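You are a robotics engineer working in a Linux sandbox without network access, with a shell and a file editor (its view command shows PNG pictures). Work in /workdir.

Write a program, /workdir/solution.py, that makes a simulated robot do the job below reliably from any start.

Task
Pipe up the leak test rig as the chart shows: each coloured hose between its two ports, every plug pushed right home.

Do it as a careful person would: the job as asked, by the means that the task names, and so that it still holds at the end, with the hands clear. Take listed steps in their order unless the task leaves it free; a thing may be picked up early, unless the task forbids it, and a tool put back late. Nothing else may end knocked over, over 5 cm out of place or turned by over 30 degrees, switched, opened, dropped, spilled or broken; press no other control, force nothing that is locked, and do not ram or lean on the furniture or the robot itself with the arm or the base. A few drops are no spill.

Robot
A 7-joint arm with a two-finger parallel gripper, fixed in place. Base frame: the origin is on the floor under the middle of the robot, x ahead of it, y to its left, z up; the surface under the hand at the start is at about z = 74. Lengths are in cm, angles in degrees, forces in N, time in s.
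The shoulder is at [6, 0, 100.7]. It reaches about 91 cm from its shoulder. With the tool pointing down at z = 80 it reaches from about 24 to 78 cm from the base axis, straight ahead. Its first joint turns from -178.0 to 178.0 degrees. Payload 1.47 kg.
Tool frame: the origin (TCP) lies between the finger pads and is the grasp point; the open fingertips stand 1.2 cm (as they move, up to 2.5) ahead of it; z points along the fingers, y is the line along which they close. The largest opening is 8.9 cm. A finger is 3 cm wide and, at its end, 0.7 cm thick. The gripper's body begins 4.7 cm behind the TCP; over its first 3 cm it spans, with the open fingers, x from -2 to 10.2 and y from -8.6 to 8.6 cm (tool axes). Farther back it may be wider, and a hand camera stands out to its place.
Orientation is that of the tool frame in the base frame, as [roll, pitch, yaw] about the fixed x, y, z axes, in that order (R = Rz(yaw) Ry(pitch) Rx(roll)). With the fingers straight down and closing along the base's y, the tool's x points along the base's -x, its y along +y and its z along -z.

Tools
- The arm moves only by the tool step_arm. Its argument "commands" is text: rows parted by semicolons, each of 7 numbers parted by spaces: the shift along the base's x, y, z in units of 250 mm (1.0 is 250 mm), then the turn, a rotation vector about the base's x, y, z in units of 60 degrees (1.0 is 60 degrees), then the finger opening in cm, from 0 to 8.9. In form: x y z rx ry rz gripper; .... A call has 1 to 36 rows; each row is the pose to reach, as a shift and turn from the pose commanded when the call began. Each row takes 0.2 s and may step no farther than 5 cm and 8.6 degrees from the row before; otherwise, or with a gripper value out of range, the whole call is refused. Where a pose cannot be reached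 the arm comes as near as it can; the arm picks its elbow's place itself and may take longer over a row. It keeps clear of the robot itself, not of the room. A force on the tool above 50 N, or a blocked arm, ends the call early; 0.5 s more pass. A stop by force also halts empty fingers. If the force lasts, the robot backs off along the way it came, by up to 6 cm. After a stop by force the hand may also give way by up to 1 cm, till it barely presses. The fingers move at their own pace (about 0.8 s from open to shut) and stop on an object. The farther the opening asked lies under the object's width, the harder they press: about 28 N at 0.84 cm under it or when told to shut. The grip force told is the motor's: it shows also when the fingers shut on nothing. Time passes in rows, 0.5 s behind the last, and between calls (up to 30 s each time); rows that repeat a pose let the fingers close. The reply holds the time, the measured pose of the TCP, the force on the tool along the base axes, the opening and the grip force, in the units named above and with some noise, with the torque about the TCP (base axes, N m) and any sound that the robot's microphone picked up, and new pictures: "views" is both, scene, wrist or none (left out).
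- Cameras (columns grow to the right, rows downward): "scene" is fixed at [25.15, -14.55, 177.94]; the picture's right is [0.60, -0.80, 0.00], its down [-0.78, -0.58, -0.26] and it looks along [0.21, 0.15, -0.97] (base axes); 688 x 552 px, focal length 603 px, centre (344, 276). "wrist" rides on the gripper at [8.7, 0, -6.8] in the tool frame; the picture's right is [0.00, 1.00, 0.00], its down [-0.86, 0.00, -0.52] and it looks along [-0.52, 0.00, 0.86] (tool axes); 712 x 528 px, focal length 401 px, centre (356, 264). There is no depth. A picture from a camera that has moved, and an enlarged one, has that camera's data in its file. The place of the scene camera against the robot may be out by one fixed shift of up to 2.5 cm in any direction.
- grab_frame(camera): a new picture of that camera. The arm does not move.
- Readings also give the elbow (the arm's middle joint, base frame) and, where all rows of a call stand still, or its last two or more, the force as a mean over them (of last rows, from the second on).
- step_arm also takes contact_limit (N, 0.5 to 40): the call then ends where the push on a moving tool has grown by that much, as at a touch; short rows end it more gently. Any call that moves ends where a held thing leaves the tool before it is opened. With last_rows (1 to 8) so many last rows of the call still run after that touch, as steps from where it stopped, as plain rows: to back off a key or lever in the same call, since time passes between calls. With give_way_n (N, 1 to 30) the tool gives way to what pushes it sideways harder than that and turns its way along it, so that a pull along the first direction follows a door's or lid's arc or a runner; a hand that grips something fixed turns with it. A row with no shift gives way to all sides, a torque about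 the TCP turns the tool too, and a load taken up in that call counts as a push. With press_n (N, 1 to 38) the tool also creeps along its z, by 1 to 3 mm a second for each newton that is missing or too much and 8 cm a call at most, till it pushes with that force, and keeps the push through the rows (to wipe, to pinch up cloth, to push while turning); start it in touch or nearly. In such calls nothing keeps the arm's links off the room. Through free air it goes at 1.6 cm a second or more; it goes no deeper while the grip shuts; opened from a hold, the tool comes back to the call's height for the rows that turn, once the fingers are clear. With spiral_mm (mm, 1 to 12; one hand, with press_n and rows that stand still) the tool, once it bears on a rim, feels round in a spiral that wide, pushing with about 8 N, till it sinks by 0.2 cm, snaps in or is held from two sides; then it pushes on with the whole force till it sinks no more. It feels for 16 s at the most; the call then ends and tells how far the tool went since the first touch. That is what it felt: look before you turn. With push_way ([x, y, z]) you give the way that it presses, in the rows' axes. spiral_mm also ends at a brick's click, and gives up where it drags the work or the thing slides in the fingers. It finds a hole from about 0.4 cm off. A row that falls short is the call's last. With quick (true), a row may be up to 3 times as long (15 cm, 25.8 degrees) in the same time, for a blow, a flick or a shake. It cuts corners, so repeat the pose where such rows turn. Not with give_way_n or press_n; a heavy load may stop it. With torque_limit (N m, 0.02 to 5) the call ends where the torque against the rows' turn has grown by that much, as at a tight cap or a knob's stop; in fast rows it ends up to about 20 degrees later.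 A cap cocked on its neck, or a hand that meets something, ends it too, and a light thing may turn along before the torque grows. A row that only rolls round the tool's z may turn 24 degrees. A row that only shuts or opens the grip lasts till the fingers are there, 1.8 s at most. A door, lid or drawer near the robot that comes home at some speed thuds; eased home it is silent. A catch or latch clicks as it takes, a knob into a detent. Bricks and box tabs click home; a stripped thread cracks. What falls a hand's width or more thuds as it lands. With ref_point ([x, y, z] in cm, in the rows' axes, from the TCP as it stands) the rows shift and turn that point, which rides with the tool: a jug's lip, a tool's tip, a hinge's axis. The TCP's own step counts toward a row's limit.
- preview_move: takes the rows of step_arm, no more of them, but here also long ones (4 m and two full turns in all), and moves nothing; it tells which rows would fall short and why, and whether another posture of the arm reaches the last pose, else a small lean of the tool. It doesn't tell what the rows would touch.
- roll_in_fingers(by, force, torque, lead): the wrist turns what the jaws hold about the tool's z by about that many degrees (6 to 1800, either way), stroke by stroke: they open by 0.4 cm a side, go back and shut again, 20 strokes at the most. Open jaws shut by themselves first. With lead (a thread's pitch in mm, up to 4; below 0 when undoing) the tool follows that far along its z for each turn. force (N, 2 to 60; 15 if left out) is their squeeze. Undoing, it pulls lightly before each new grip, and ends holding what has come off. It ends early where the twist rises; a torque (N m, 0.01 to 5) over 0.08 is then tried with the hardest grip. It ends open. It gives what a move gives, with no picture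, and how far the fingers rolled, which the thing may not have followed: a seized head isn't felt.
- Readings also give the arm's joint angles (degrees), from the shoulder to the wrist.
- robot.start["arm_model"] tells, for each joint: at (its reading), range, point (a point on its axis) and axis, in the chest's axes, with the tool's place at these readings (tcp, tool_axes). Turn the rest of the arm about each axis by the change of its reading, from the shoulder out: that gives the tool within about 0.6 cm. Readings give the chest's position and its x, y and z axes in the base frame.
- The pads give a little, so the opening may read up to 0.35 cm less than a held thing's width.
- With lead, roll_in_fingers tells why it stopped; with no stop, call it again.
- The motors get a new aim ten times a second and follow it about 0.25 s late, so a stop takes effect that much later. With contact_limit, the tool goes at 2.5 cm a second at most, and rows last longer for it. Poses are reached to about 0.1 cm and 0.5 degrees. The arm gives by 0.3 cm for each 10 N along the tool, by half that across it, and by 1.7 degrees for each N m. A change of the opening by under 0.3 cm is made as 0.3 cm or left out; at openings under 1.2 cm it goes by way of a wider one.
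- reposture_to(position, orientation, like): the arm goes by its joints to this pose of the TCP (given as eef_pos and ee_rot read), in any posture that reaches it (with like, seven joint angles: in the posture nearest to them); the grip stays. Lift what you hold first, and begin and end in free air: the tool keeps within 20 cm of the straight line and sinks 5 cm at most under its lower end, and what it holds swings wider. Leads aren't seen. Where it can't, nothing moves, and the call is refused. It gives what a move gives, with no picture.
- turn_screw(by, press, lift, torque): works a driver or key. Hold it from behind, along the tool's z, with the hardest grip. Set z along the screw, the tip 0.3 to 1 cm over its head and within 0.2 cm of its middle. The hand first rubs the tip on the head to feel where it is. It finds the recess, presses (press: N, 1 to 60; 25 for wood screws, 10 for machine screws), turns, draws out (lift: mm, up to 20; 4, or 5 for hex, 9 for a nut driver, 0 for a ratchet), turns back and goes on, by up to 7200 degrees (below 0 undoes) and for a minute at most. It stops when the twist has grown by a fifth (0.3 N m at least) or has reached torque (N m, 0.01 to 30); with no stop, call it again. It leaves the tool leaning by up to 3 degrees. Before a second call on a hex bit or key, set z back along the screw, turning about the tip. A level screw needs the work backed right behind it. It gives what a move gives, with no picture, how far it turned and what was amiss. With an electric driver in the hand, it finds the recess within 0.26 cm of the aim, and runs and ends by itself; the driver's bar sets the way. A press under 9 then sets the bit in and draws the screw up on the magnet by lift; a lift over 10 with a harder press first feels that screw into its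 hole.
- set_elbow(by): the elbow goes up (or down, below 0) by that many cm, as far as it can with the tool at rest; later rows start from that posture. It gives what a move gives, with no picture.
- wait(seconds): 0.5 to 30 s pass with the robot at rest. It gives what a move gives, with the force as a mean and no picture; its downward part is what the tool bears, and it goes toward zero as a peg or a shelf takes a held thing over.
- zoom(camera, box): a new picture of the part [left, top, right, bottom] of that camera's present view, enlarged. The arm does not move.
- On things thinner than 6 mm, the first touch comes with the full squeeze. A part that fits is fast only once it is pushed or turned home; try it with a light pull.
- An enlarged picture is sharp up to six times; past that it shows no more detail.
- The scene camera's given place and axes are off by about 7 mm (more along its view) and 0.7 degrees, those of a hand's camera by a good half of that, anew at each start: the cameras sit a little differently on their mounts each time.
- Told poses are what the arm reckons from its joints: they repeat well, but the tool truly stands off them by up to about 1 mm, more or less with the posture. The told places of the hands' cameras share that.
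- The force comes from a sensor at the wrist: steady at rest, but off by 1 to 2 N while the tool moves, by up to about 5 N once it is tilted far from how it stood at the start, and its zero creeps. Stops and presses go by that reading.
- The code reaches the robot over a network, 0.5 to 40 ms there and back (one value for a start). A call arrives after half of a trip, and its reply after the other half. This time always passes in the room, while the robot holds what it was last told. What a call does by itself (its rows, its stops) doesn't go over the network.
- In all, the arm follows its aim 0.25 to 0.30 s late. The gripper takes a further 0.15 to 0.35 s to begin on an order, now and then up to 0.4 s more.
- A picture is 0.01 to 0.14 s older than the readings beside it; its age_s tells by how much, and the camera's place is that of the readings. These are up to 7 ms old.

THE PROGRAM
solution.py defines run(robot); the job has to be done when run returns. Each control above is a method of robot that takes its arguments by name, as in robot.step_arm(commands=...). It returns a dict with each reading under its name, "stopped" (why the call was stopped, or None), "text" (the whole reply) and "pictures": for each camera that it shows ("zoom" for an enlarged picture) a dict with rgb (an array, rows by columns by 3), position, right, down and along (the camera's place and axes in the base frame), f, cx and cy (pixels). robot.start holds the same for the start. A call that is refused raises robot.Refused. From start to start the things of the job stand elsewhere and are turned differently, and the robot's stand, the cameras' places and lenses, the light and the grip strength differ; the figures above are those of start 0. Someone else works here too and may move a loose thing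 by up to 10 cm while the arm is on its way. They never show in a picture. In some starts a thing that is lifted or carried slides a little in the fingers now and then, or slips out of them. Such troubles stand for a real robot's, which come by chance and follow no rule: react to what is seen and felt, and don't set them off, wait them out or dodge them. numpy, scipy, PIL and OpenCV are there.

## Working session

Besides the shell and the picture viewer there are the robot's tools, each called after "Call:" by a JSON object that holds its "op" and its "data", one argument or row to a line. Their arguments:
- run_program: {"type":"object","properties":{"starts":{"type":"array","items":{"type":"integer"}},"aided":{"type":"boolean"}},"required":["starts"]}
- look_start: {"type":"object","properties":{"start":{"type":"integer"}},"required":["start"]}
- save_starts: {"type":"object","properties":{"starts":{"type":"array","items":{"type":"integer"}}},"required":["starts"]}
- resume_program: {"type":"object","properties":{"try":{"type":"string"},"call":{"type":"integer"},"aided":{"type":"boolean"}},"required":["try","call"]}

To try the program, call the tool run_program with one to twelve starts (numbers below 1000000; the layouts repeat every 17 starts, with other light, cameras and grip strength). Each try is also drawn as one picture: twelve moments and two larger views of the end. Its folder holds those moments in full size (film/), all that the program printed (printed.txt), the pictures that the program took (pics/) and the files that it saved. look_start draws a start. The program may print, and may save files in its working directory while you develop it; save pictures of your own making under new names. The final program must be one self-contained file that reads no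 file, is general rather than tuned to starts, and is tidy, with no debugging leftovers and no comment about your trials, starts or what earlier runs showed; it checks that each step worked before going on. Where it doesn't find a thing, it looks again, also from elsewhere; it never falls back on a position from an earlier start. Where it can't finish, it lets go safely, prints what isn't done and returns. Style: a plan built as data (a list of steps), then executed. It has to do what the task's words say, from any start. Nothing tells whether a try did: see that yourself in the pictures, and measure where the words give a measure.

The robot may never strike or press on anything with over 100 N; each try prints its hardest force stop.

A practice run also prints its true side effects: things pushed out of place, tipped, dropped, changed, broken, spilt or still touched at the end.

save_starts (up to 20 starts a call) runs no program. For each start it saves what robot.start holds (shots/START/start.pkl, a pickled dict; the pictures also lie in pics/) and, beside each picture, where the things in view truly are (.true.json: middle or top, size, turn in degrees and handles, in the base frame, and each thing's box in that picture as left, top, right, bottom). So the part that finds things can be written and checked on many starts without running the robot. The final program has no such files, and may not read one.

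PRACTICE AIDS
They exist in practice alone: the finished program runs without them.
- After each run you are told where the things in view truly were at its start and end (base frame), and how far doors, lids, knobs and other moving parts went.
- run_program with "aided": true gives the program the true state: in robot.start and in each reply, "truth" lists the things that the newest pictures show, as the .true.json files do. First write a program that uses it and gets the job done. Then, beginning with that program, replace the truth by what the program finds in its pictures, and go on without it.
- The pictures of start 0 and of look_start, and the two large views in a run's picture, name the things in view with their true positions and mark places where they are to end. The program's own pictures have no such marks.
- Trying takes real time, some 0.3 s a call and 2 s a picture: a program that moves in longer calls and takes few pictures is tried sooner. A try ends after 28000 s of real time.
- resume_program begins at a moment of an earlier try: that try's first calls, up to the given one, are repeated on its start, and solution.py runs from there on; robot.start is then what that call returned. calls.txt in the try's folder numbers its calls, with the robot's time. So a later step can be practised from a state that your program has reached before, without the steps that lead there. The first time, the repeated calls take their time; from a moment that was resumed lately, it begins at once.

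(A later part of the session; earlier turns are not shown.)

View /workdir/my/sheet.png

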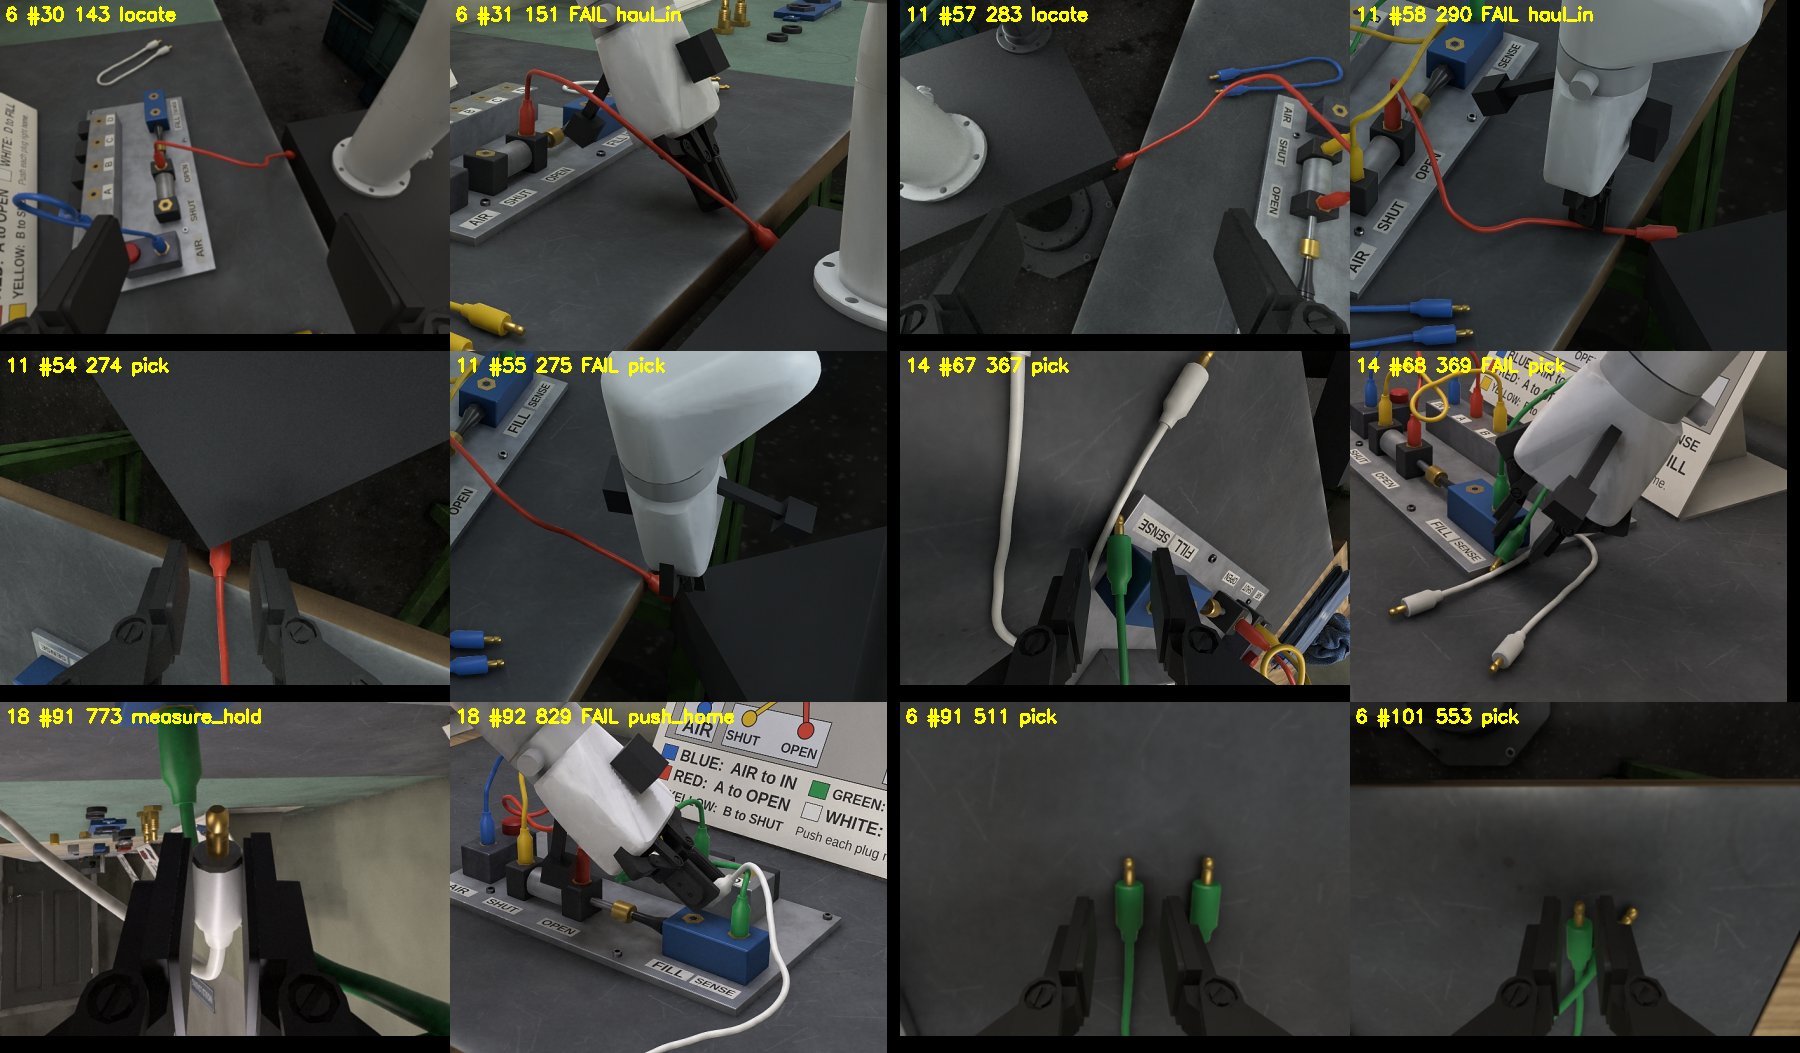

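```bash
cd /workdir; wc -l src/*.py; cat src/a_base.py
```

```text
  347 src/a_base.py
   91 src/b_rig.py
  252 src/c_plug.py
  244 src/d_room.py
  742 src/e_job.py
 1676 total
"""Pipes up the leak test rig: five hoses, ten push-in plugs."""
import itertools
from collections import Counter

import cv2
import numpy as np
from scipy import ndimage
from scipy.optimize import least_squares
from scipy.spatial import cKDTree
from scipy.spatial.transform import Rotation, Slerp

UP = np.array([0.0, 0.0, 1.0])

# The rig in its own frame: u to the right, v to the back, w above the table; port B is at u = v = 0.
PORTS = {
    "IN": (-10.0, 0.0, 4.7), "A": (-5.0, 0.0, 4.7), "B": (0.0, 0.0, 4.7),
    "C": (5.0, 0.0, 4.7), "D": (10.0, 0.0, 4.7),
    "AIR": (-14.8, -8.8, 4.3), "SHUT": (-8.8, -9.8, 4.3), "OPEN": (-1.8, -9.8, 4.3),
    "FILL": (10.5, -9.8, 4.3), "SENSE": (15.0, -9.8, 4.3),
}
NOMINAL_TABLE = 74.0

# The rig's chart: each hose with its front and its back port.
CHART = [("blue", "AIR", "IN"), ("red", "OPEN", "A"), ("yellow", "SHUT", "B"),
         ("green", "SENSE", "C"), ("white", "FILL", "D")]
COLOURS = [colour for colour, _, _ in CHART]
HOSE_LENGTH = 36.0
# Hue, its spread and the least saturation.
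HUES = {"blue": (218, 14, 0.42), "green": (136, 24, 0.44), "red": (6, 11, 0.46),
        "yellow": (47.5, 6, 0.58), "brass": (40, 12, 0.38)}

# A plug along its axis, from its middle towards its tip.
TIP, FACE, PINCH, SHOULDER = 2.4, 0.9, -0.9, -1.5
BODY_RADIUS, STEM_RADIUS = 0.75, 0.28

# The hand in the tool frame.
LENS = np.array([8.7, 0.0, -6.8])
LENS_AXIS = np.array([-0.5155, 0.0, 0.8569])


class Trouble(Exception):
    """A step did not work out."""


def unit(v):
    v = np.asarray(v, float)
    return v / np.linalg.norm(v)


def heading(degrees):
    return np.array([np.cos(np.radians(degrees)), np.sin(np.radians(degrees)), 0.0])


def azimuth(v):
    return np.degrees(np.arctan2(v[1], v[0]))


def wrap(degrees):
    return (degrees + 180.0) % 360.0 - 180.0


def ramp(x, zero, one):
    return np.clip((x - zero) / (one - zero), 0, 1)


def sample(layer, pixels, outside=0.0):
    return ndimage.map_coordinates(layer, [pixels[..., 1], pixels[..., 0]], order=1, cval=outside)


def turn_between(a, b):
    return np.degrees(Rotation.from_matrix(b @ a.T).magnitude())


def hand_frame(side, tilt=0.0):
    """Tool axes with the camera towards azimuth `side`; `tilt` swings the fingers that way."""
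    h, a = heading(side), np.radians(tilt)
    z = h * np.sin(a) - UP * np.cos(a)
    x = h * np.cos(a) + UP * np.sin(a)
    return np.column_stack([x, np.cross(z, x), z])


def viewpoint(target, side, tilt, distance):
    """The tool pose whose camera looks at `target`."""
    R = hand_frame(side, tilt)
    return target - R @ (LENS + LENS_AXIS * distance), R


class Kinematics:
    def __init__(self, start):
        model = start["arm_model"]
        self.zero = np.array(model["at"], float)
        self.limits = np.array(model["range"], float)
        self.chest = np.array(start["chest position"], float)
        self.points = np.array(model["point"], float) + self.chest
        self.axes = np.array([unit(a) for a in model["axis"]])
        self.skews = [np.cross(np.eye(3), a) for a in self.axes]
        self.tcp = np.array(model["tcp"], float) + self.chest
        self.tool = Rotation.from_matrix(np.array(model["tool_axes"], float).T).as_matrix()
        self.shoulder = self.points[0]

    def forward(self, q):
        """Tool position and axes, and each joint's point and axis."""
        R, t, points, axes = np.eye(3), np.zeros(3), [], []
        for angle, p, a, K in zip(np.radians(q - self.zero), self.points, self.axes, self.skews):
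            points.append(R @ p + t)
            axes.append(R @ a)
            E = np.eye(3) + np.sin(angle) * K + (1 - np.cos(angle)) * K @ K
            t, R = t + R @ (p - E @ p), R @ E
        return R @ self.tcp + t, R @ self.tool, np.array(points), np.array(axes)

    def solve(self, p, R, seed):
        """Joint angles near `seed` with the elbow high, or None."""
        q = np.array(seed, float)
        low, high = self.limits[:, 0] + 3, self.limits[:, 1] - 3
        low[3], high[3] = 25.0, 166.0
        for i in range(45):
            x, Rq, points, axes = self.forward(q)
            error = np.r_[p - x, 20 * cv2.Rodrigues(R @ Rq.T)[0].ravel()]
            J = np.vstack([np.cross(axes, x - points).T, 20 * axes.T])
            free = ~(((q <= low) & (J.T @ error < 0)) | ((q >= high) & (J.T @ error > 0)))
            J = J * free
            inverse = J.T @ np.linalg.inv(J @ J.T + 0.5 * np.eye(6))
            pull = np.zeros(7)
            pull[2] = -0.4 * np.radians(q[2]) * (i < 20)
            step = np.degrees(inverse @ (error - J @ pull) + pull)
            largest = np.abs(step).max()
            q = np.clip(q + step * min(1.0, 25.0 / (largest + 1e-9)), low, high)
            if largest < 0.05:
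                break
        return q if np.linalg.norm(error) < 0.15 and abs(q[2]) < 50 else None

    def wrist(self, p, R):
        """About where the wrist is for this tool pose, from the shoulder."""
        return p - 24.7 * R[:, 2] - self.shoulder

    def posture(self, p, R, near=None):
        """An upright posture for this tool pose, or None if it is out of reach."""
        wrist = self.wrist(p, R)
        if not 24 < np.linalg.norm(wrist) < 71 or np.linalg.norm(wrist[:2]) < 19:
            return None
        bearing = azimuth(wrist)
        roll = -wrap(azimuth(R[:, 1]) + 90 - bearing)
        rolls = [roll] if abs(roll) < 140 else [roll, -roll]
        found = [self.solve(p, R, [bearing, 10, 0, 105, 0, 70, np.clip(r, -165, 165)]) for r in rolls]
        found = [q for q in found if q is not None and q[1] > -55 and abs(q[2]) < 30 and abs(q[4]) < 110 and -25 < q[5] < 165]
        ideal = np.zeros(7) if near is None else np.asarray(near)
        return min(found, key=lambda q: abs(q[2]) + 0.1 * abs(q[6] - ideal[6]), default=None)


def colour_cast(rgb):
    """The channel gains that the picture's grey things show."""
    sample = rgb[::4, ::4].reshape(-1, 3).astype(np.float32)
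    top = sample.max(axis=1)
    greys = sample[(top - sample.min(axis=1) < 0.24 * top) & (top > 45) & (top < 235)]
    if len(greys) < 500:
        return np.ones(3, np.float32)
    return np.median(greys / greys.mean(axis=1, keepdims=True), axis=0)


class Picture:
    """A picture with its camera; `mount` corrects the camera's told place."""

    def __init__(self, data, mount=np.zeros(6), rig=None, cast=None):
        self.rig = rig
        self.cast = colour_cast(data["rgb"]) if cast is None else cast
        self.image = cv2.GaussianBlur(data["rgb"].astype(np.float32) / self.cast, (0, 0), 0.6)
        self.size = np.array(self.image.shape[1::-1])
        self.layers = {}
        self.f = float(data["f"])
        self.centre = np.array([data["cx"], data["cy"]], float) - 0.5
        self.told = np.array(data["position"], float), np.column_stack([data["right"], data["down"], data["along"]])
        self.set_mount(mount)

    def set_mount(self, mount):
        position, axes = self.told
        self.position = position + axes @ mount[:3]
        self.axes = axes @ cv2.Rodrigues(np.array(mount[3:6], float))[0]

    def project(self, points):
        local = (points - self.position) @ self.axes
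        return self.centre + self.f * local[..., :2] / np.maximum(local[..., 2:], 1e-3)

    def rays(self, pixels):
        flat = (np.asarray(pixels, float) - self.centre) / self.f
        return flat @ self.axes[:, :2].T + self.axes[:, 2]

    def on_level(self, pixels, z):
        rays = self.rays(pixels)
        return self.position + rays * (z - self.position[2]) / np.minimum(rays[..., 2:], -1e-3)

    def shows(self, points, margin=0):
        uv = self.project(points)
        return np.all((uv >= margin) & (uv <= self.size - 1 - margin), axis=-1)

    def creaminess(self):
        """On the rig's light plate only its warmer tint tells the white hose from bare metal; elsewhere this is 1."""
        r, _, b = cv2.split(cv2.GaussianBlur(self.image, (0, 0), 0.8))
        pixels = np.dstack(np.meshgrid(*map(np.arange, self.size)))
        on_plate = self.rig is not None and self.rig.is_over_plate(self.on_level(pixels, self.rig.table + 0.5))
        return np.where(on_plate, ramp((r - b) / (r + 1), 0.005, 0.03), np.float32(1))

    def share(self, colour):
        """How far each pixel has this colour, 0 to 1."""
        if colour not in self.layers:
            hue, saturation, value = cv2.split(cv2.cvtColor(self.image, cv2.COLOR_RGB2HSV))
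            if colour == "white":
                dull = value[(saturation < 0.2) & (value > 40)]
                table = np.percentile(dull, 25) if dull.size else 80.0
                ground = np.clip(cv2.morphologyEx(value, cv2.MORPH_OPEN, np.ones((41, 41))), 0.55 * table, table)
                layer = ramp(saturation, 0.24, 0.16) * ramp(value / ground, 1.4, 1.8) * self.creaminess()
            else:
                middle, width, least = HUES[colour]
                layer = ramp(np.abs(wrap(hue - middle)), 1.4 * width, width)
                layer *= ramp(saturation, least - 0.1, least) * ramp(value, 22, 40)
            self.layers[colour] = layer
        return self.layers[colour]

    def hoses(self):
        """How far each pixel has the colour of any hose."""
        if "hoses" not in self.layers:
            self.layers["hoses"] = np.max([self.share(colour) for colour in COLOURS], axis=0)
        return self.layers["hoses"]

    def strands(self, colour, scale):
        """The thin things of this colour, a little widened; `scale` is in pixels for each cm."""
        def disc(width):
            return cv2.getStructuringElement(cv2.MORPH_ELLIPSE, (int(width * scale) | 1,) * 2)
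        mask = (self.share(colour) > 0.5).astype(np.uint8)
        broad = cv2.dilate(cv2.morphologyEx(mask, cv2.MORPH_OPEN, disc(2.0)), disc(1.0))
        thin = cv2.morphologyEx(mask & (1 - broad), cv2.MORPH_OPEN, disc(0.25))
        return cv2.dilate(thin, disc(0.4)).astype(np.float32)

    def contrast(self, colour):
        """A layer that drops where a thing of this colour ends."""
        if ("contrast", colour) not in self.layers:
            r, g, b = cv2.split(self.image)
            warm = np.minimum(r, 1.3 * g) - b
            layer = {"blue": b - r, "green": g - np.maximum(r, b), "red": r - g, "yellow": warm, "brass": warm,
                     "white": (np.minimum(np.minimum(r, g), b) - 0.5 * np.abs(r - b)) * (0.6 + 0.4 * self.creaminess())}[colour]
            self.layers["contrast", colour] = np.sqrt(np.maximum(layer, 0) + 25)
        return self.layers["contrast", colour]


class Arm:
    """Moves and pictures, with the last reading kept."""

    def __init__(self, robot):
        self.robot = robot
        self.kin = Kinematics(robot.start)
        self.mount = np.zeros(6)
        self.cast = None
        self.jaws = 8.9
        self.heard = ""
        self.take(robot.start)

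    def take(self, reply):
        self.reading = reply
        self.p = np.array(reply["eef_pos"], float)
        self.R = Rotation.from_euler("xyz", reply["ee_rot"], degrees=True).as_matrix()
        self.q = np.array(reply["joint angles"], float)
        self.force = np.array(reply["wrist_force"], float)
        self.opening = float(reply["opening"])
        self.heard += str(reply.get("heard") or "")
        return reply

    def send(self, poses, **options):
        """One call with a row for each (position, axes)."""
        rows = []
        for p, R in poses:
            turn = Rotation.from_matrix(R @ self.R.T).as_rotvec(degrees=True)
            rows.append(" ".join(f"{v:.5f}" for v in (*(p - self.p) / 25, *turn / 60, self.jaws)))
        try:
            return self.take(self.robot.step_arm(commands="; ".join(rows), **options))
        except self.robot.Refused as refusal:
            raise Trouble(f"a move was refused: {refusal}")

    def move(self, *targets, step=4.5, turn=8.0, settle=0, **options):
        """Straight lines through the target poses; returns whether the last was reached."""
        poses, (p0, R0) = [], (self.p, self.R)
        for p, R in targets:
            spin = Rotation.from_matrix(R @ R0.T).as_rotvec()
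            n = int(np.ceil(max(np.linalg.norm(p - p0) / step, np.degrees(np.linalg.norm(spin)) / turn, 1e-3)))
            poses += [(p0 + (p - p0) * k / n, Rotation.from_rotvec(spin * k / n).as_matrix() @ R0)
                      for k in range(1, n + 1)]
            p0, R0 = p, R
        poses += poses[-1:] * settle
        for first in range(0, len(poses), 36):
            chunk = poses[first:first + 36]
            self.send(chunk, **options)
            if self.reading["stopped"] or np.linalg.norm(self.p - chunk[-1][0]) > 0.45:
                return False
        return turn_between(self.R, R0) < 3

    def swing(self, q, pose=None, splits=2):
        """By the joints to this posture, whose tool pose may be given exactly."""
        p, R = pose or self.kin.forward(q)[:2]
        angles = Rotation.from_matrix(R).as_euler("xyz", degrees=True)
        try:
            self.take(self.robot.reposture_to(position=p.tolist(), orientation=angles.tolist(), like=q.tolist()))
        except self.robot.Refused:
            if not splits:
                raise Trouble("the arm cannot get there")
            self.swing((self.q + q) / 2, None, splits - 1)
            self.swing(q, pose, splits - 1)

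    def glide(self, point, *targets, step=3.5, ease=0):
        """Takes a point of the tool along straight lines, turning the way round that the joints allow.

        The pace rises and falls over `ease` rows, so that a hanging hose does not swing."""
        q0, p0, R0 = self.q, self.p, self.R
        places, turns = [p0 + R0 @ point], [R0]
        for p, R in targets:
            q = self.kin.posture(p, R, q0)
            if q is None:
                raise Trouble("out of reach")
            slack = [Rotation.from_matrix(S @ self.kin.forward(k)[1].T).as_rotvec() for S, k in ((R0, q0), (R, q))]
            for t in np.linspace(0, 1, 21)[1:]:
                tool, axes, joints, _ = self.kin.forward(q0 + t * (q - q0))
                S = Rotation.from_rotvec((1 - t) * slack[0] + t * slack[1]).as_matrix() @ axes
                place = (1 - t) * (p0 + R0 @ point) + t * (p + R @ point)
                wrist = joints[5] - self.kin.shoulder
                shifted = wrist + place - S @ point - tool
                overreach = max(np.linalg.norm(shifted) - max(np.linalg.norm(wrist) + 0.1, 63), 0)
                places.append(place - overreach * unit(shifted))
                turns.append(S)
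            q0, p0, R0 = q, p, R
        rows = np.maximum(np.linalg.norm(np.diff(places, axis=0), axis=1) / step,
                          np.array(list(map(turn_between, turns, turns[1:]))) / 7.0)
        knots = np.r_[0, np.cumsum(rows + 1e-6)]
        pace = np.convolve(np.ones(int(np.ceil(knots[-1]))), np.ones(ease + 1))
        times = np.minimum(np.cumsum(pace) / pace.sum(), 1) * knots[-1]
        axes = Slerp(knots, Rotation.from_matrix(turns))(times).as_matrix()
        path = np.column_stack([np.interp(times, knots, column) for column in np.transpose(places)])
        if not self.move(*zip(path - axes @ point, axes), step=4.9, turn=8.4) and not self.reading["stopped"]:
            self.swing(q0, (p0, R0))

    def set_jaws(self, opening):
        self.jaws = opening
        self.send([(self.p, self.R)])

    def picture(self, rig=None):
        picture = Picture(self.robot.grab_frame(camera="wrist")["pictures"]["wrist"], self.mount, rig)
        self.cast = picture.cast
        return picture

    def close_up(self, box):
        return Picture(self.robot.zoom(camera="wrist", box=box)["pictures"]["zoom"], self.mount, cast=self.cast)
```

```bash
cd /workdir; cat src/b_rig.py
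```

```text
def brass_rings(picture):
    """Pixel centres of brass patches with a bore in the middle."""
    r, g, b = cv2.split(picture.image)
    brass = (r - b > np.clip(0.24 * r, 18, 40)) & (g - b > 0.11 * r) & (r > 0.93 * g) & (r - g < 0.4 * r)
    outlines, nesting = cv2.findContours(brass.astype(np.uint8), cv2.RETR_CCOMP, cv2.CHAIN_APPROX_NONE)
    centres = []
    for outline, (_, _, child, parent) in zip(outlines, [] if nesting is None else nesting[0]):
        area = cv2.contourArea(outline)
        if parent >= 0 or child < 0 or area < 30 or area < 0.88 * cv2.contourArea(cv2.convexHull(outline)):
            continue
        m = cv2.moments(outline)
        centre = np.array([m["m10"], m["m01"]]) / m["m00"]
        level = picture.on_level(outline[:, 0].astype(float), NOMINAL_TABLE + 4.5)
        if 1.1 < cv2.contourArea(level[:, :2].astype(np.float32)) < 3.6 and picture.shows(level, 2).all():
            centres.append(centre)
    return np.array(centres).reshape(-1, 2)


class Rig:
    """The rig's frame: origin on the table under port B, `right` the azimuth of its u axis."""

    def __init__(self, origin, right):
        self.origin, self.right = np.array(origin, float), float(right)
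        self.table = self.origin[2]
        self.axes = np.column_stack([heading(right), heading(right + 90), UP])

    def world(self, local):
        return self.origin + np.asarray(local, float) @ self.axes.T

    def local(self, world):
        return (world - self.origin) @ self.axes

    def port(self, name):
        return self.world(PORTS[name])

    def is_over_plate(self, points):
        local = self.local(points)
        return (np.abs(local[..., 0]) < 19) & (-16 < local[..., 1]) & (local[..., 1] < 8)


def match_rig(picture):
    """The rig whose port pattern best explains the brass rings in the picture, or None."""
    seen = picture.on_level(brass_rings(picture), NOMINAL_TABLE + 4.5)[:, :2] @ [1, 1j]
    model = np.array([u + 1j * v for u, v, _ in PORTS.values()])
    best, best_score = None, 0.0
    for a, b in itertools.combinations(seen, 2):
        for i, j in itertools.permutations(range(len(model)), 2):
            span = model[j] - model[i]
            if abs(span) < 8 or abs(abs(b - a) / abs(span) - 1) > 0.06:
                continue
            spin = (b - a) / span
            gaps = np.abs((a + (model - model[i]) * spin)[:, None] - seen).min(axis=1)
            hits = gaps < 0.6
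            score = hits.sum() - gaps[hits].mean()
            if hits.sum() >= 6 and hits[:5].any() and hits[5:].sum() >= 2 and score > best_score:
                origin = a - model[i] * spin
                best, best_score = Rig([origin.real, origin.imag, NOMINAL_TABLE], np.angle(spin, deg=True)), score
    return best


def calibrate(rig, pictures):
    """Fits the rig's place and the camera's mounting to the ports in several pictures."""
    model = np.array(list(PORTS.values()))
    sightings = []
    for picture in pictures:
        picture.set_mount(np.zeros(6))
        rings = brass_rings(picture)
        gaps = np.linalg.norm(picture.on_level(rings, rig.table + 4.5)[:, None, :2] - rig.world(model)[:, :2], axis=2)
        near = gaps.min(axis=1) < 2.0
        if near.sum() >= 3:
            sightings.append((picture, model[gaps.argmin(axis=1)[near]], rings[near]))
    if len(sightings) < 3:
        raise Trouble("too few ports seen")

    def misfit(x):
        trial, errors = Rig(x[6:9], x[9]), []
        for picture, ports, rings in sightings:
            picture.set_mount(x[:6])
            points = trial.world(ports)
            depth = (points - picture.position) @ picture.axes[:, 2:]
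            errors.append(((picture.project(points) - rings) * depth / picture.f).ravel() / 0.06)
        return np.concatenate(errors + [x[:3] / 0.4, x[3:6] / 0.008])

    fit = least_squares(misfit, np.r_[np.zeros(6), rig.origin, rig.right], loss="soft_l1", x_scale="jac")
    if np.median(np.abs(fit.fun)) > 2:
        raise Trouble("the ports do not fit the rig's pattern")
    for picture in pictures:
        picture.set_mount(fit.x[:6])
    return Rig(fit.x[6:9], fit.x[9]), fit.x[:6]
```

```bash
cd /workdir; cat src/c_plug.py
```

```text
class Plug:
    def __init__(self, colour, middle, axis, score=0.0):
        self.colour, self.middle, self.axis, self.score = colour, np.array(middle, float), unit(axis), score

    def at(self, along):
        return self.middle + along * self.axis


def probes(alongs, acrosses, body, brass):
    """Points beside a plug's axis, with the weight of its own colour and of brass there."""
    n = len(alongs) * len(acrosses)
    return [(s, t, body / n, brass / n) for s in alongs for t in acrosses]


LIKENESS = np.array(
    probes([-1.3, -0.8, -0.3, 0.2, 0.6], [-0.52, 0, 0.52], 0.56, 0) + probes([-2.0, -2.8, -3.4], [0], 0.16, 0)
    + probes([-1.1, -0.3, 0.5], [-1.05, 1.05], -0.3, 0) + probes([-2.5, -3.1], [-0.75, 0.75], -0.16, 0)
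    + probes([1.5, 1.8, 2.1], [0], 0, 0.28) + probes([1.55, 2.0], [-0.62, 0.62], -0.2, -0.1)
    + probes([2.9, 3.3], [0], -0.06, -0.14))


def likeness(picture, colour, middles, axes):
    """How much the picture looks like a plug at each of these poses, up to 1."""
    across = np.cross(axes, middles - picture.position)
    across /= np.linalg.norm(across, axis=-1, keepdims=True) + 1e-9
    points = middles[..., None, :] + LIKENESS[:, :1] * axes[..., None, :] + LIKENESS[:, 1:2] * across[..., None, :]
    pixels = picture.project(points)
    return (sample(picture.share(colour), pixels) @ LIKENESS[:, 2]
            + sample(picture.share("brass"), pixels) @ LIKENESS[:, 3])


def thick_spots(picture, colour, rig):
    """Pixels amid patches of this colour that are about as wide as a plug; on the table, brass must be near."""
    mask = cv2.morphologyEx((picture.share(colour) > 0.5).astype(np.uint8), cv2.MORPH_CLOSE, np.ones((3, 3)))
    radius = cv2.GaussianBlur(cv2.distanceTransform(mask, cv2.DIST_L2, 5), (0, 0), 1.2)
    rows, columns = np.nonzero((radius > 2) & (radius >= cv2.dilate(radius, np.ones((5, 5))) - 0.3))
    pixels = np.column_stack([columns, rows]).astype(float)
    places = picture.on_level(pixels, rig.table + 1.5)
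    scale = picture.f / ((places - picture.position) @ picture.axes[:, 2])
    size = radius[rows, columns] / scale
    to_brass = cv2.distanceTransform((picture.share("brass") < 0.5).astype(np.uint8), cv2.DIST_L2, 3)[rows, columns] / scale
    overhangs = np.abs(rig.local(places)[:, 1] - TABLE_FRONT + 6) < 7
    good = (size > 0.4) & (size < 1.5) & ((to_brass < 3.5) | overhangs)
    spots = []
    for i in sorted(np.flatnonzero(good), key=lambda i: abs(size[i] - 0.75) + (to_brass[i] > 3.5)):
        if len(spots) < 40 and all(np.linalg.norm(pixels[i] - other) > 0.6 * scale[i] for other in spots):
            spots.append(pixels[i])
    return spots


def outline(picture, middle, axis):
    """Points on a plug's outline as the camera sees it, their outward normals, and which are brass."""
    sight = unit(middle - picture.position)
    across = unit(np.cross(axis, sight))
    ahead = unit(axis - (axis @ sight) * sight)
    depth = np.cross(axis, across)
    rows = []
    for side in (-across, across):
        rows += [(s * axis + BODY_RADIUS * side, side, False) for s in np.linspace(SHOULDER + 0.2, FACE - 0.3, 6)]
        rows += [(-1.7 * axis + 0.62 * side, unit(side - 0.65 * ahead), False), (-2.2 * axis + 0.455 * side, side, False)]
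        corners = [FACE * axis + 0.5 * side + k * 0.41 * depth for k in (-1, 1)]
        rows += [(max(corners, key=lambda p: unit(middle + p - picture.position) @ ahead), ahead, False)] * 2
        rows += [(s * axis + STEM_RADIUS * side, side, True) for s in (1.35, 1.6)]
    for normal in (ahead, unit(ahead + 0.7 * across), unit(ahead - 0.7 * across)):
        rows.append(((TIP - STEM_RADIUS) * axis + STEM_RADIUS * normal, normal, True))
    points, normals, brass = map(np.array, zip(*rows))
    return middle + points, normals, brass


def find_edges(picture, plug, reach):
    """Near each outline point, the pixel where the plug's colour ends; and its normal and weight."""
    points, normals, brass = outline(picture, plug.middle, plug.axis)
    offsets = np.linspace(-reach, reach, 25)
    pixels = picture.project(points[:, None] + offsets[:, None] * normals[:, None])
    profile = np.where(brass[:, None], sample(picture.contrast("brass"), pixels, 5.0),
                       sample(picture.contrast(plug.colour), pixels, 5.0))
    drop = -ndimage.gaussian_filter1d(profile, 1.2, axis=1, order=1, mode="nearest")
    drop = np.maximum(drop * np.exp(-0.5 * (offsets / reach) ** 2), 0)
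    peak = np.where(drop > 0.6 * drop.max(axis=1, keepdims=True), drop, 0) + 1e-9
    shift = peak @ offsets / peak.sum(axis=1)
    edges = picture.project(points + shift[:, None] * normals)
    way = pixels[:, -1] - pixels[:, 0]
    way /= np.linalg.norm(way, axis=1, keepdims=True) + 1e-9
    fall = profile[:, :8].max(axis=1) - profile[:, -8:].min(axis=1)
    return edges, way, ramp(fall, 0.4, 2.0) * picture.shows(points, 4)


def fit_plug(guess, pictures, stiffness, reaches=(0.4, 0.25, 0.16)):
    """Fits a plug's outline to the pictures; `stiffness` holds its middle and axis to the guess."""
    def moved(x):
        return Plug(guess.colour, guess.middle + x[:3], guess.axis + x[3:])

    def misfit(x, found):
        trial, errors = moved(x), [x * stiffness, [10 * guess.axis @ x[3:]]]
        for picture, (edges, way, weight) in zip(pictures, found):
            points = outline(picture, trial.middle, trial.axis)[0]
            scale = picture.f / np.linalg.norm(trial.middle - picture.position)
            gap = np.sum((picture.project(points) - edges) * way, axis=1) / (0.5 + 0.012 * scale)
            errors.append(weight * np.sign(gap) * np.sqrt(2 * np.log1p(gap ** 2 / 2)))
        return np.concatenate(errors)

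    x = np.zeros(6)
    for reach in reaches:
        found = [find_edges(picture, moved(x), reach) for picture in pictures]
        x = least_squares(misfit, x, args=(found,), max_nfev=8, x_scale=0.1).x
    plug = moved(x)
    plug.score = float(np.mean([likeness(p, plug.colour, plug.middle, plug.axis) for p in pictures]))
    return plug


def follow_plug(plug, picture):
    """The plug as a nearer picture shows it; it may have been pushed a little along the ground."""
    stiffness = np.array([3, 3, 60, 3, 3, 100.0])
    stayed = fit_plug(plug, [picture], stiffness, (0.3, 0.16))
    if stayed.score > 0.8:
        return stayed
    steps, turns = np.arange(-2.7, 2.8, 0.3), np.arange(-40, 41, 8.0)
    shifts = np.array(list(itertools.product(steps, steps, [0.0])))[:, None]
    middles, axes = np.broadcast_arrays(plug.middle + shifts, Rotation.from_rotvec(np.outer(turns, UP), degrees=True).apply(plug.axis))
    scores = likeness(picture, plug.colour, middles, axes) - 0.04 * np.linalg.norm(shifts, axis=-1) - 0.001 * np.abs(turns)
    best = np.unravel_index(scores.argmax(), scores.shape)
    pushed = fit_plug(Plug(plug.colour, middles[best], axes[best]), [picture], stiffness, (0.3, 0.16))
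    return pushed if pushed.score > max(stayed.score + 0.15, 0.74) else stayed


def flank(start, end, count, weight=1.0):
    """Edge points on both sides of a plug, between two (along, radius) places."""
    (s, r), (ds, dr) = start, np.subtract(end, start)
    return [(s + t * ds, k * (r + t * dr), 0, ds, k * dr, 0, weight) for t in (np.arange(count) + 0.5) / count for k in (-1, 1)]


def rim(along, radius, angles, weight=1.0):
    """Edge points round the near side of a plug."""
    return [(along, k * radius * np.sin(a), radius * np.cos(a), 0, k * np.cos(a), -np.sin(a), weight)
            for a in np.radians(angles) for k in (-1, 1)]


# A plug's edges: a point (along, across, towards the camera), the edge's direction there, and a weight.
EDGES = np.array(
    flank((2.2, 0.29), (2.34, 0.16), 1, 1.5) + flank((2.15, 0.3), (1.85, 0.3), 2) + flank((1.6, 0.3), (1.2, 0.3), 2)
    + flank((0.75, 0.71), (-1.4, 0.71), 6, 0.6) + flank((-1.53, 0.69), (-1.87, 0.46), 3) + flank((-1.95, 0.44), (-2.41, 0.42), 3)
    + rim(2.35, 0.14, (15, 45), 1.5) + rim(1.71, 0.275, (12, 36)) + rim(0.91, 0.66, (6, 18, 32, 46, 60))
    + rim(-2.46, 0.42, (15, 40, 65)))


def edge_support(picture, middles, axes, blur, edges=EDGES):
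    """How well the picture's edges, blurred by so many pixels, agree with a plug at each of these poses, up to 1."""
    image = cv2.GaussianBlur(np.sqrt(picture.image), (0, 0), blur) * np.float32((blur + 0.7) / 8)
    across = np.cross(axes, middles - picture.position)
    across /= np.linalg.norm(across, axis=1, keepdims=True)
    frames = np.stack([axes, across, np.cross(axes, across)], axis=1)
    points = middles[:, None] + edges[:, :3] @ frames
    pixels = picture.project(points)
    way = picture.project(points + 0.05 * edges[:, 3:6] @ frames) - pixels
    way /= np.linalg.norm(way, axis=-1, keepdims=True) + 1e-9
    dx, dy = (cv2.remap(cv2.Sobel(image, cv2.CV_32F, k, 1 - k), pixels.astype(np.float32), None, cv2.INTER_LINEAR) for k in (1, 0))
    step = np.linalg.norm(dx * way[..., 1:] - dy * way[..., :1], axis=-1)
    step = np.maximum(step - 0.5 * np.linalg.norm(dx * way[..., :1] + dy * way[..., 1:], axis=-1), 0)
    return np.average(step / (step + 0.5), axis=1, weights=edges[:, 6])


def fit_held(picture, held, p, R):
    """How a plug sits between the pads of a hand at (p, R): it may have slid, pivoted and yawed there."""
    ahead, beside = unit(held.axis * [1, 0, 1]), np.array([0.0, 1.0, 0.0])
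    frame = np.array([ahead, np.cross(beside, ahead), beside])

    def poses(trials):
        pitch, yaw = trials[:, 3], trials[:, 4]
        axes = np.column_stack([np.cos(pitch) * np.cos(yaw), np.sin(pitch) * np.cos(yaw), np.sin(yaw)]) @ frame
        return held.at(PINCH) * [1, 0, 1] + trials[:, :3] @ frame - PINCH * axes, axes

    random, scale = np.random.default_rng(0), picture.f / 13.4
    trials = random.normal((0.1, 0.1, 0, 0.1, 0), (0.45, 0.4, 0.07, 0.2, 0.12), (8000, 5))
    for blur, keep in zip((0.07, 0.055, 0.04, 0.03, 0.02, 0.02, 0.015, 0.015, 0.015), (400, 200, 120, 80, 60, 40, 30, 20, 20)):
        middles, axes = poses(trials)
        support = edge_support(picture, p + middles @ R.T, axes @ R.T, blur * scale)
        ranks = np.argsort(0.012 * np.log1p((trials / (0.3, 0.18, 0.08, 0.12, 0.12)) ** 2 / 2).sum(axis=1) - support)
        best, (i, j, k, m) = trials[ranks[:keep]], random.integers(keep, size=(4, 2500))
        bred = best[np.minimum(i, m)] + random.uniform(0.1, 0.6, (2500, 1)) * (best[j] - best[k])
        trials = np.vstack([best, random.normal(bred, blur * np.array([0.3, 0.5, 0.15, 0.15, 0.1]))])
    mean = best[:8].mean(axis=0, keepdims=True)
    middles, axes = poses(mean - np.clip(mean, -0.08, 0.08) * [0, 0, 1, 0, 0])
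    return Plug(held.colour, middles[0], axes[0], support[ranks[0]])


def standing_lift(pictures, colour, mouth):
    """How far above its seat a plug stands in a port, and how much it looks like one of this colour (1 or more)."""
    lifts, shapes, colours = np.arange(-0.4, 1.7, 0.1), [], []
    middles = mouth + np.outer(FACE + lifts, UP)
    for picture in pictures:
        if picture.shows(mouth + np.outer((0, 5), UP), 8).all():
            points, normals, brass = outline(picture, mouth + FACE * UP, -UP)
            points, normals = points[~brass] + lifts[:, None, None] * UP, normals[~brass]
            inner, outer = (sample(picture.share(colour), picture.project(points + k * normals)) for k in (-0.18, 0.18))
            colours.append(np.average(inner - outer, axis=1, weights=0.3 + np.abs(normals[:, 2])))
            shapes.append(edge_support(picture, middles, np.broadcast_to(-UP, middles.shape), 0.5, EDGES[EDGES[:, 0] < 1]))
    if not shapes:
        return 0.0, np.inf
    shape = np.mean(shapes, axis=0)
    return lifts[shape.argmax()], (np.mean(colours, axis=0) + 2 * shape).max()


AXES = np.array([np.cos(np.radians(dip)) * heading(side) - np.sin(np.radians(dip)) * UP
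                 for dip, gap in ((0, 12), (22, 15), (-22, 20), (45, 20), (68, 36), (88, 360))
                 for side in range(0, 360, gap)])


def find_plugs(pictures, colour, room, least=0.62):
    """Loose plugs of this colour, likeliest first; one picture finds only those that lie flat on the table."""
    table, stereo = room.rig.table, len(pictures) > 1
    heights = np.array([0.75, 1.3, 2.0, 2.8, 3.6, 4.4, 5.2, 6.1, 7.0, 8.0, 9.2, 0.0, -1.0, -2.2, -3.5, -5.0])
    heights, axes = (heights, AXES) if stereo else (heights[:1], AXES[AXES[:, 2] == 0])

    def credited(plug):
        """A plug that hangs over the table's edge hardly shows its brass."""
        plug.score += 0.15 * (plug.middle[2] < table and plug.axis[2] < -0.6)
        return plug

    guesses = []
    for picture in pictures:
        for pixel in thick_spots(picture, colour, room.rig):
            spots = np.array([picture.on_level(pixel, table + h) for h in heights])
            votes = sum(sample(other.share(colour), other.project(spots)) > 0.5 for other in pictures)
            spots = spots[(votes >= 1 + stereo) & room.may_hold_plug(spots)]
            if not len(spots):
                continue
            middles = spots[:, None, None] + np.array([-0.1, 0.35, 0.8])[:, None, None] * axes
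            scores = np.mean([likeness(other, colour, middles, np.broadcast_to(axes, middles.shape))
                              for other in pictures], axis=0)
            scores -= 0.04 * np.abs(axes[:, 2]) + 0.01 * np.abs(spots[:, None, None, 2] - table - 0.75)
            best = np.unravel_index(scores.argmax(), scores.shape)
            guesses.append(credited(Plug(colour, middles[best], axes[best[2]], scores[best])))
    stiffness = np.array([1, 1, 1, 2, 2, 2] if stereo else [1, 1, 50, 2, 2, 100], float)
    fits = []
    for guess in sorted(guesses, key=lambda g: -g.score):
        if guess.score > least - 0.15 and len(fits) < 6 and all(np.linalg.norm(guess.at(-0.3) - p.at(-0.3)) > 1.3 for p in fits):
            fits.append(credited(fit_plug(guess, pictures, stiffness)))

    def merit(plug):
        gap = min(end[2] - room.floor_under(end) for end in (plug.at(TIP), plug.at(SHOULDER)))
        return plug.score - 0.06 * np.clip(gap - 1.2, 0, 4)

    def overlap(a, b):
        return any(np.linalg.norm(np.cross(b.at(-0.3) - p.position, unit(a.at(-0.3) - p.position))) < 1.0 for p in pictures)

    plugs = []
    for plug in sorted(fits, key=merit, reverse=True):
        if plug.score > least and room.may_hold_plug(plug.middle) and not any(overlap(plug, other) for other in plugs):
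            plugs.append(plug)
    return [room.settled(plug) for plug in plugs[:2] if plug.score > plugs[0].score - 0.2]
```

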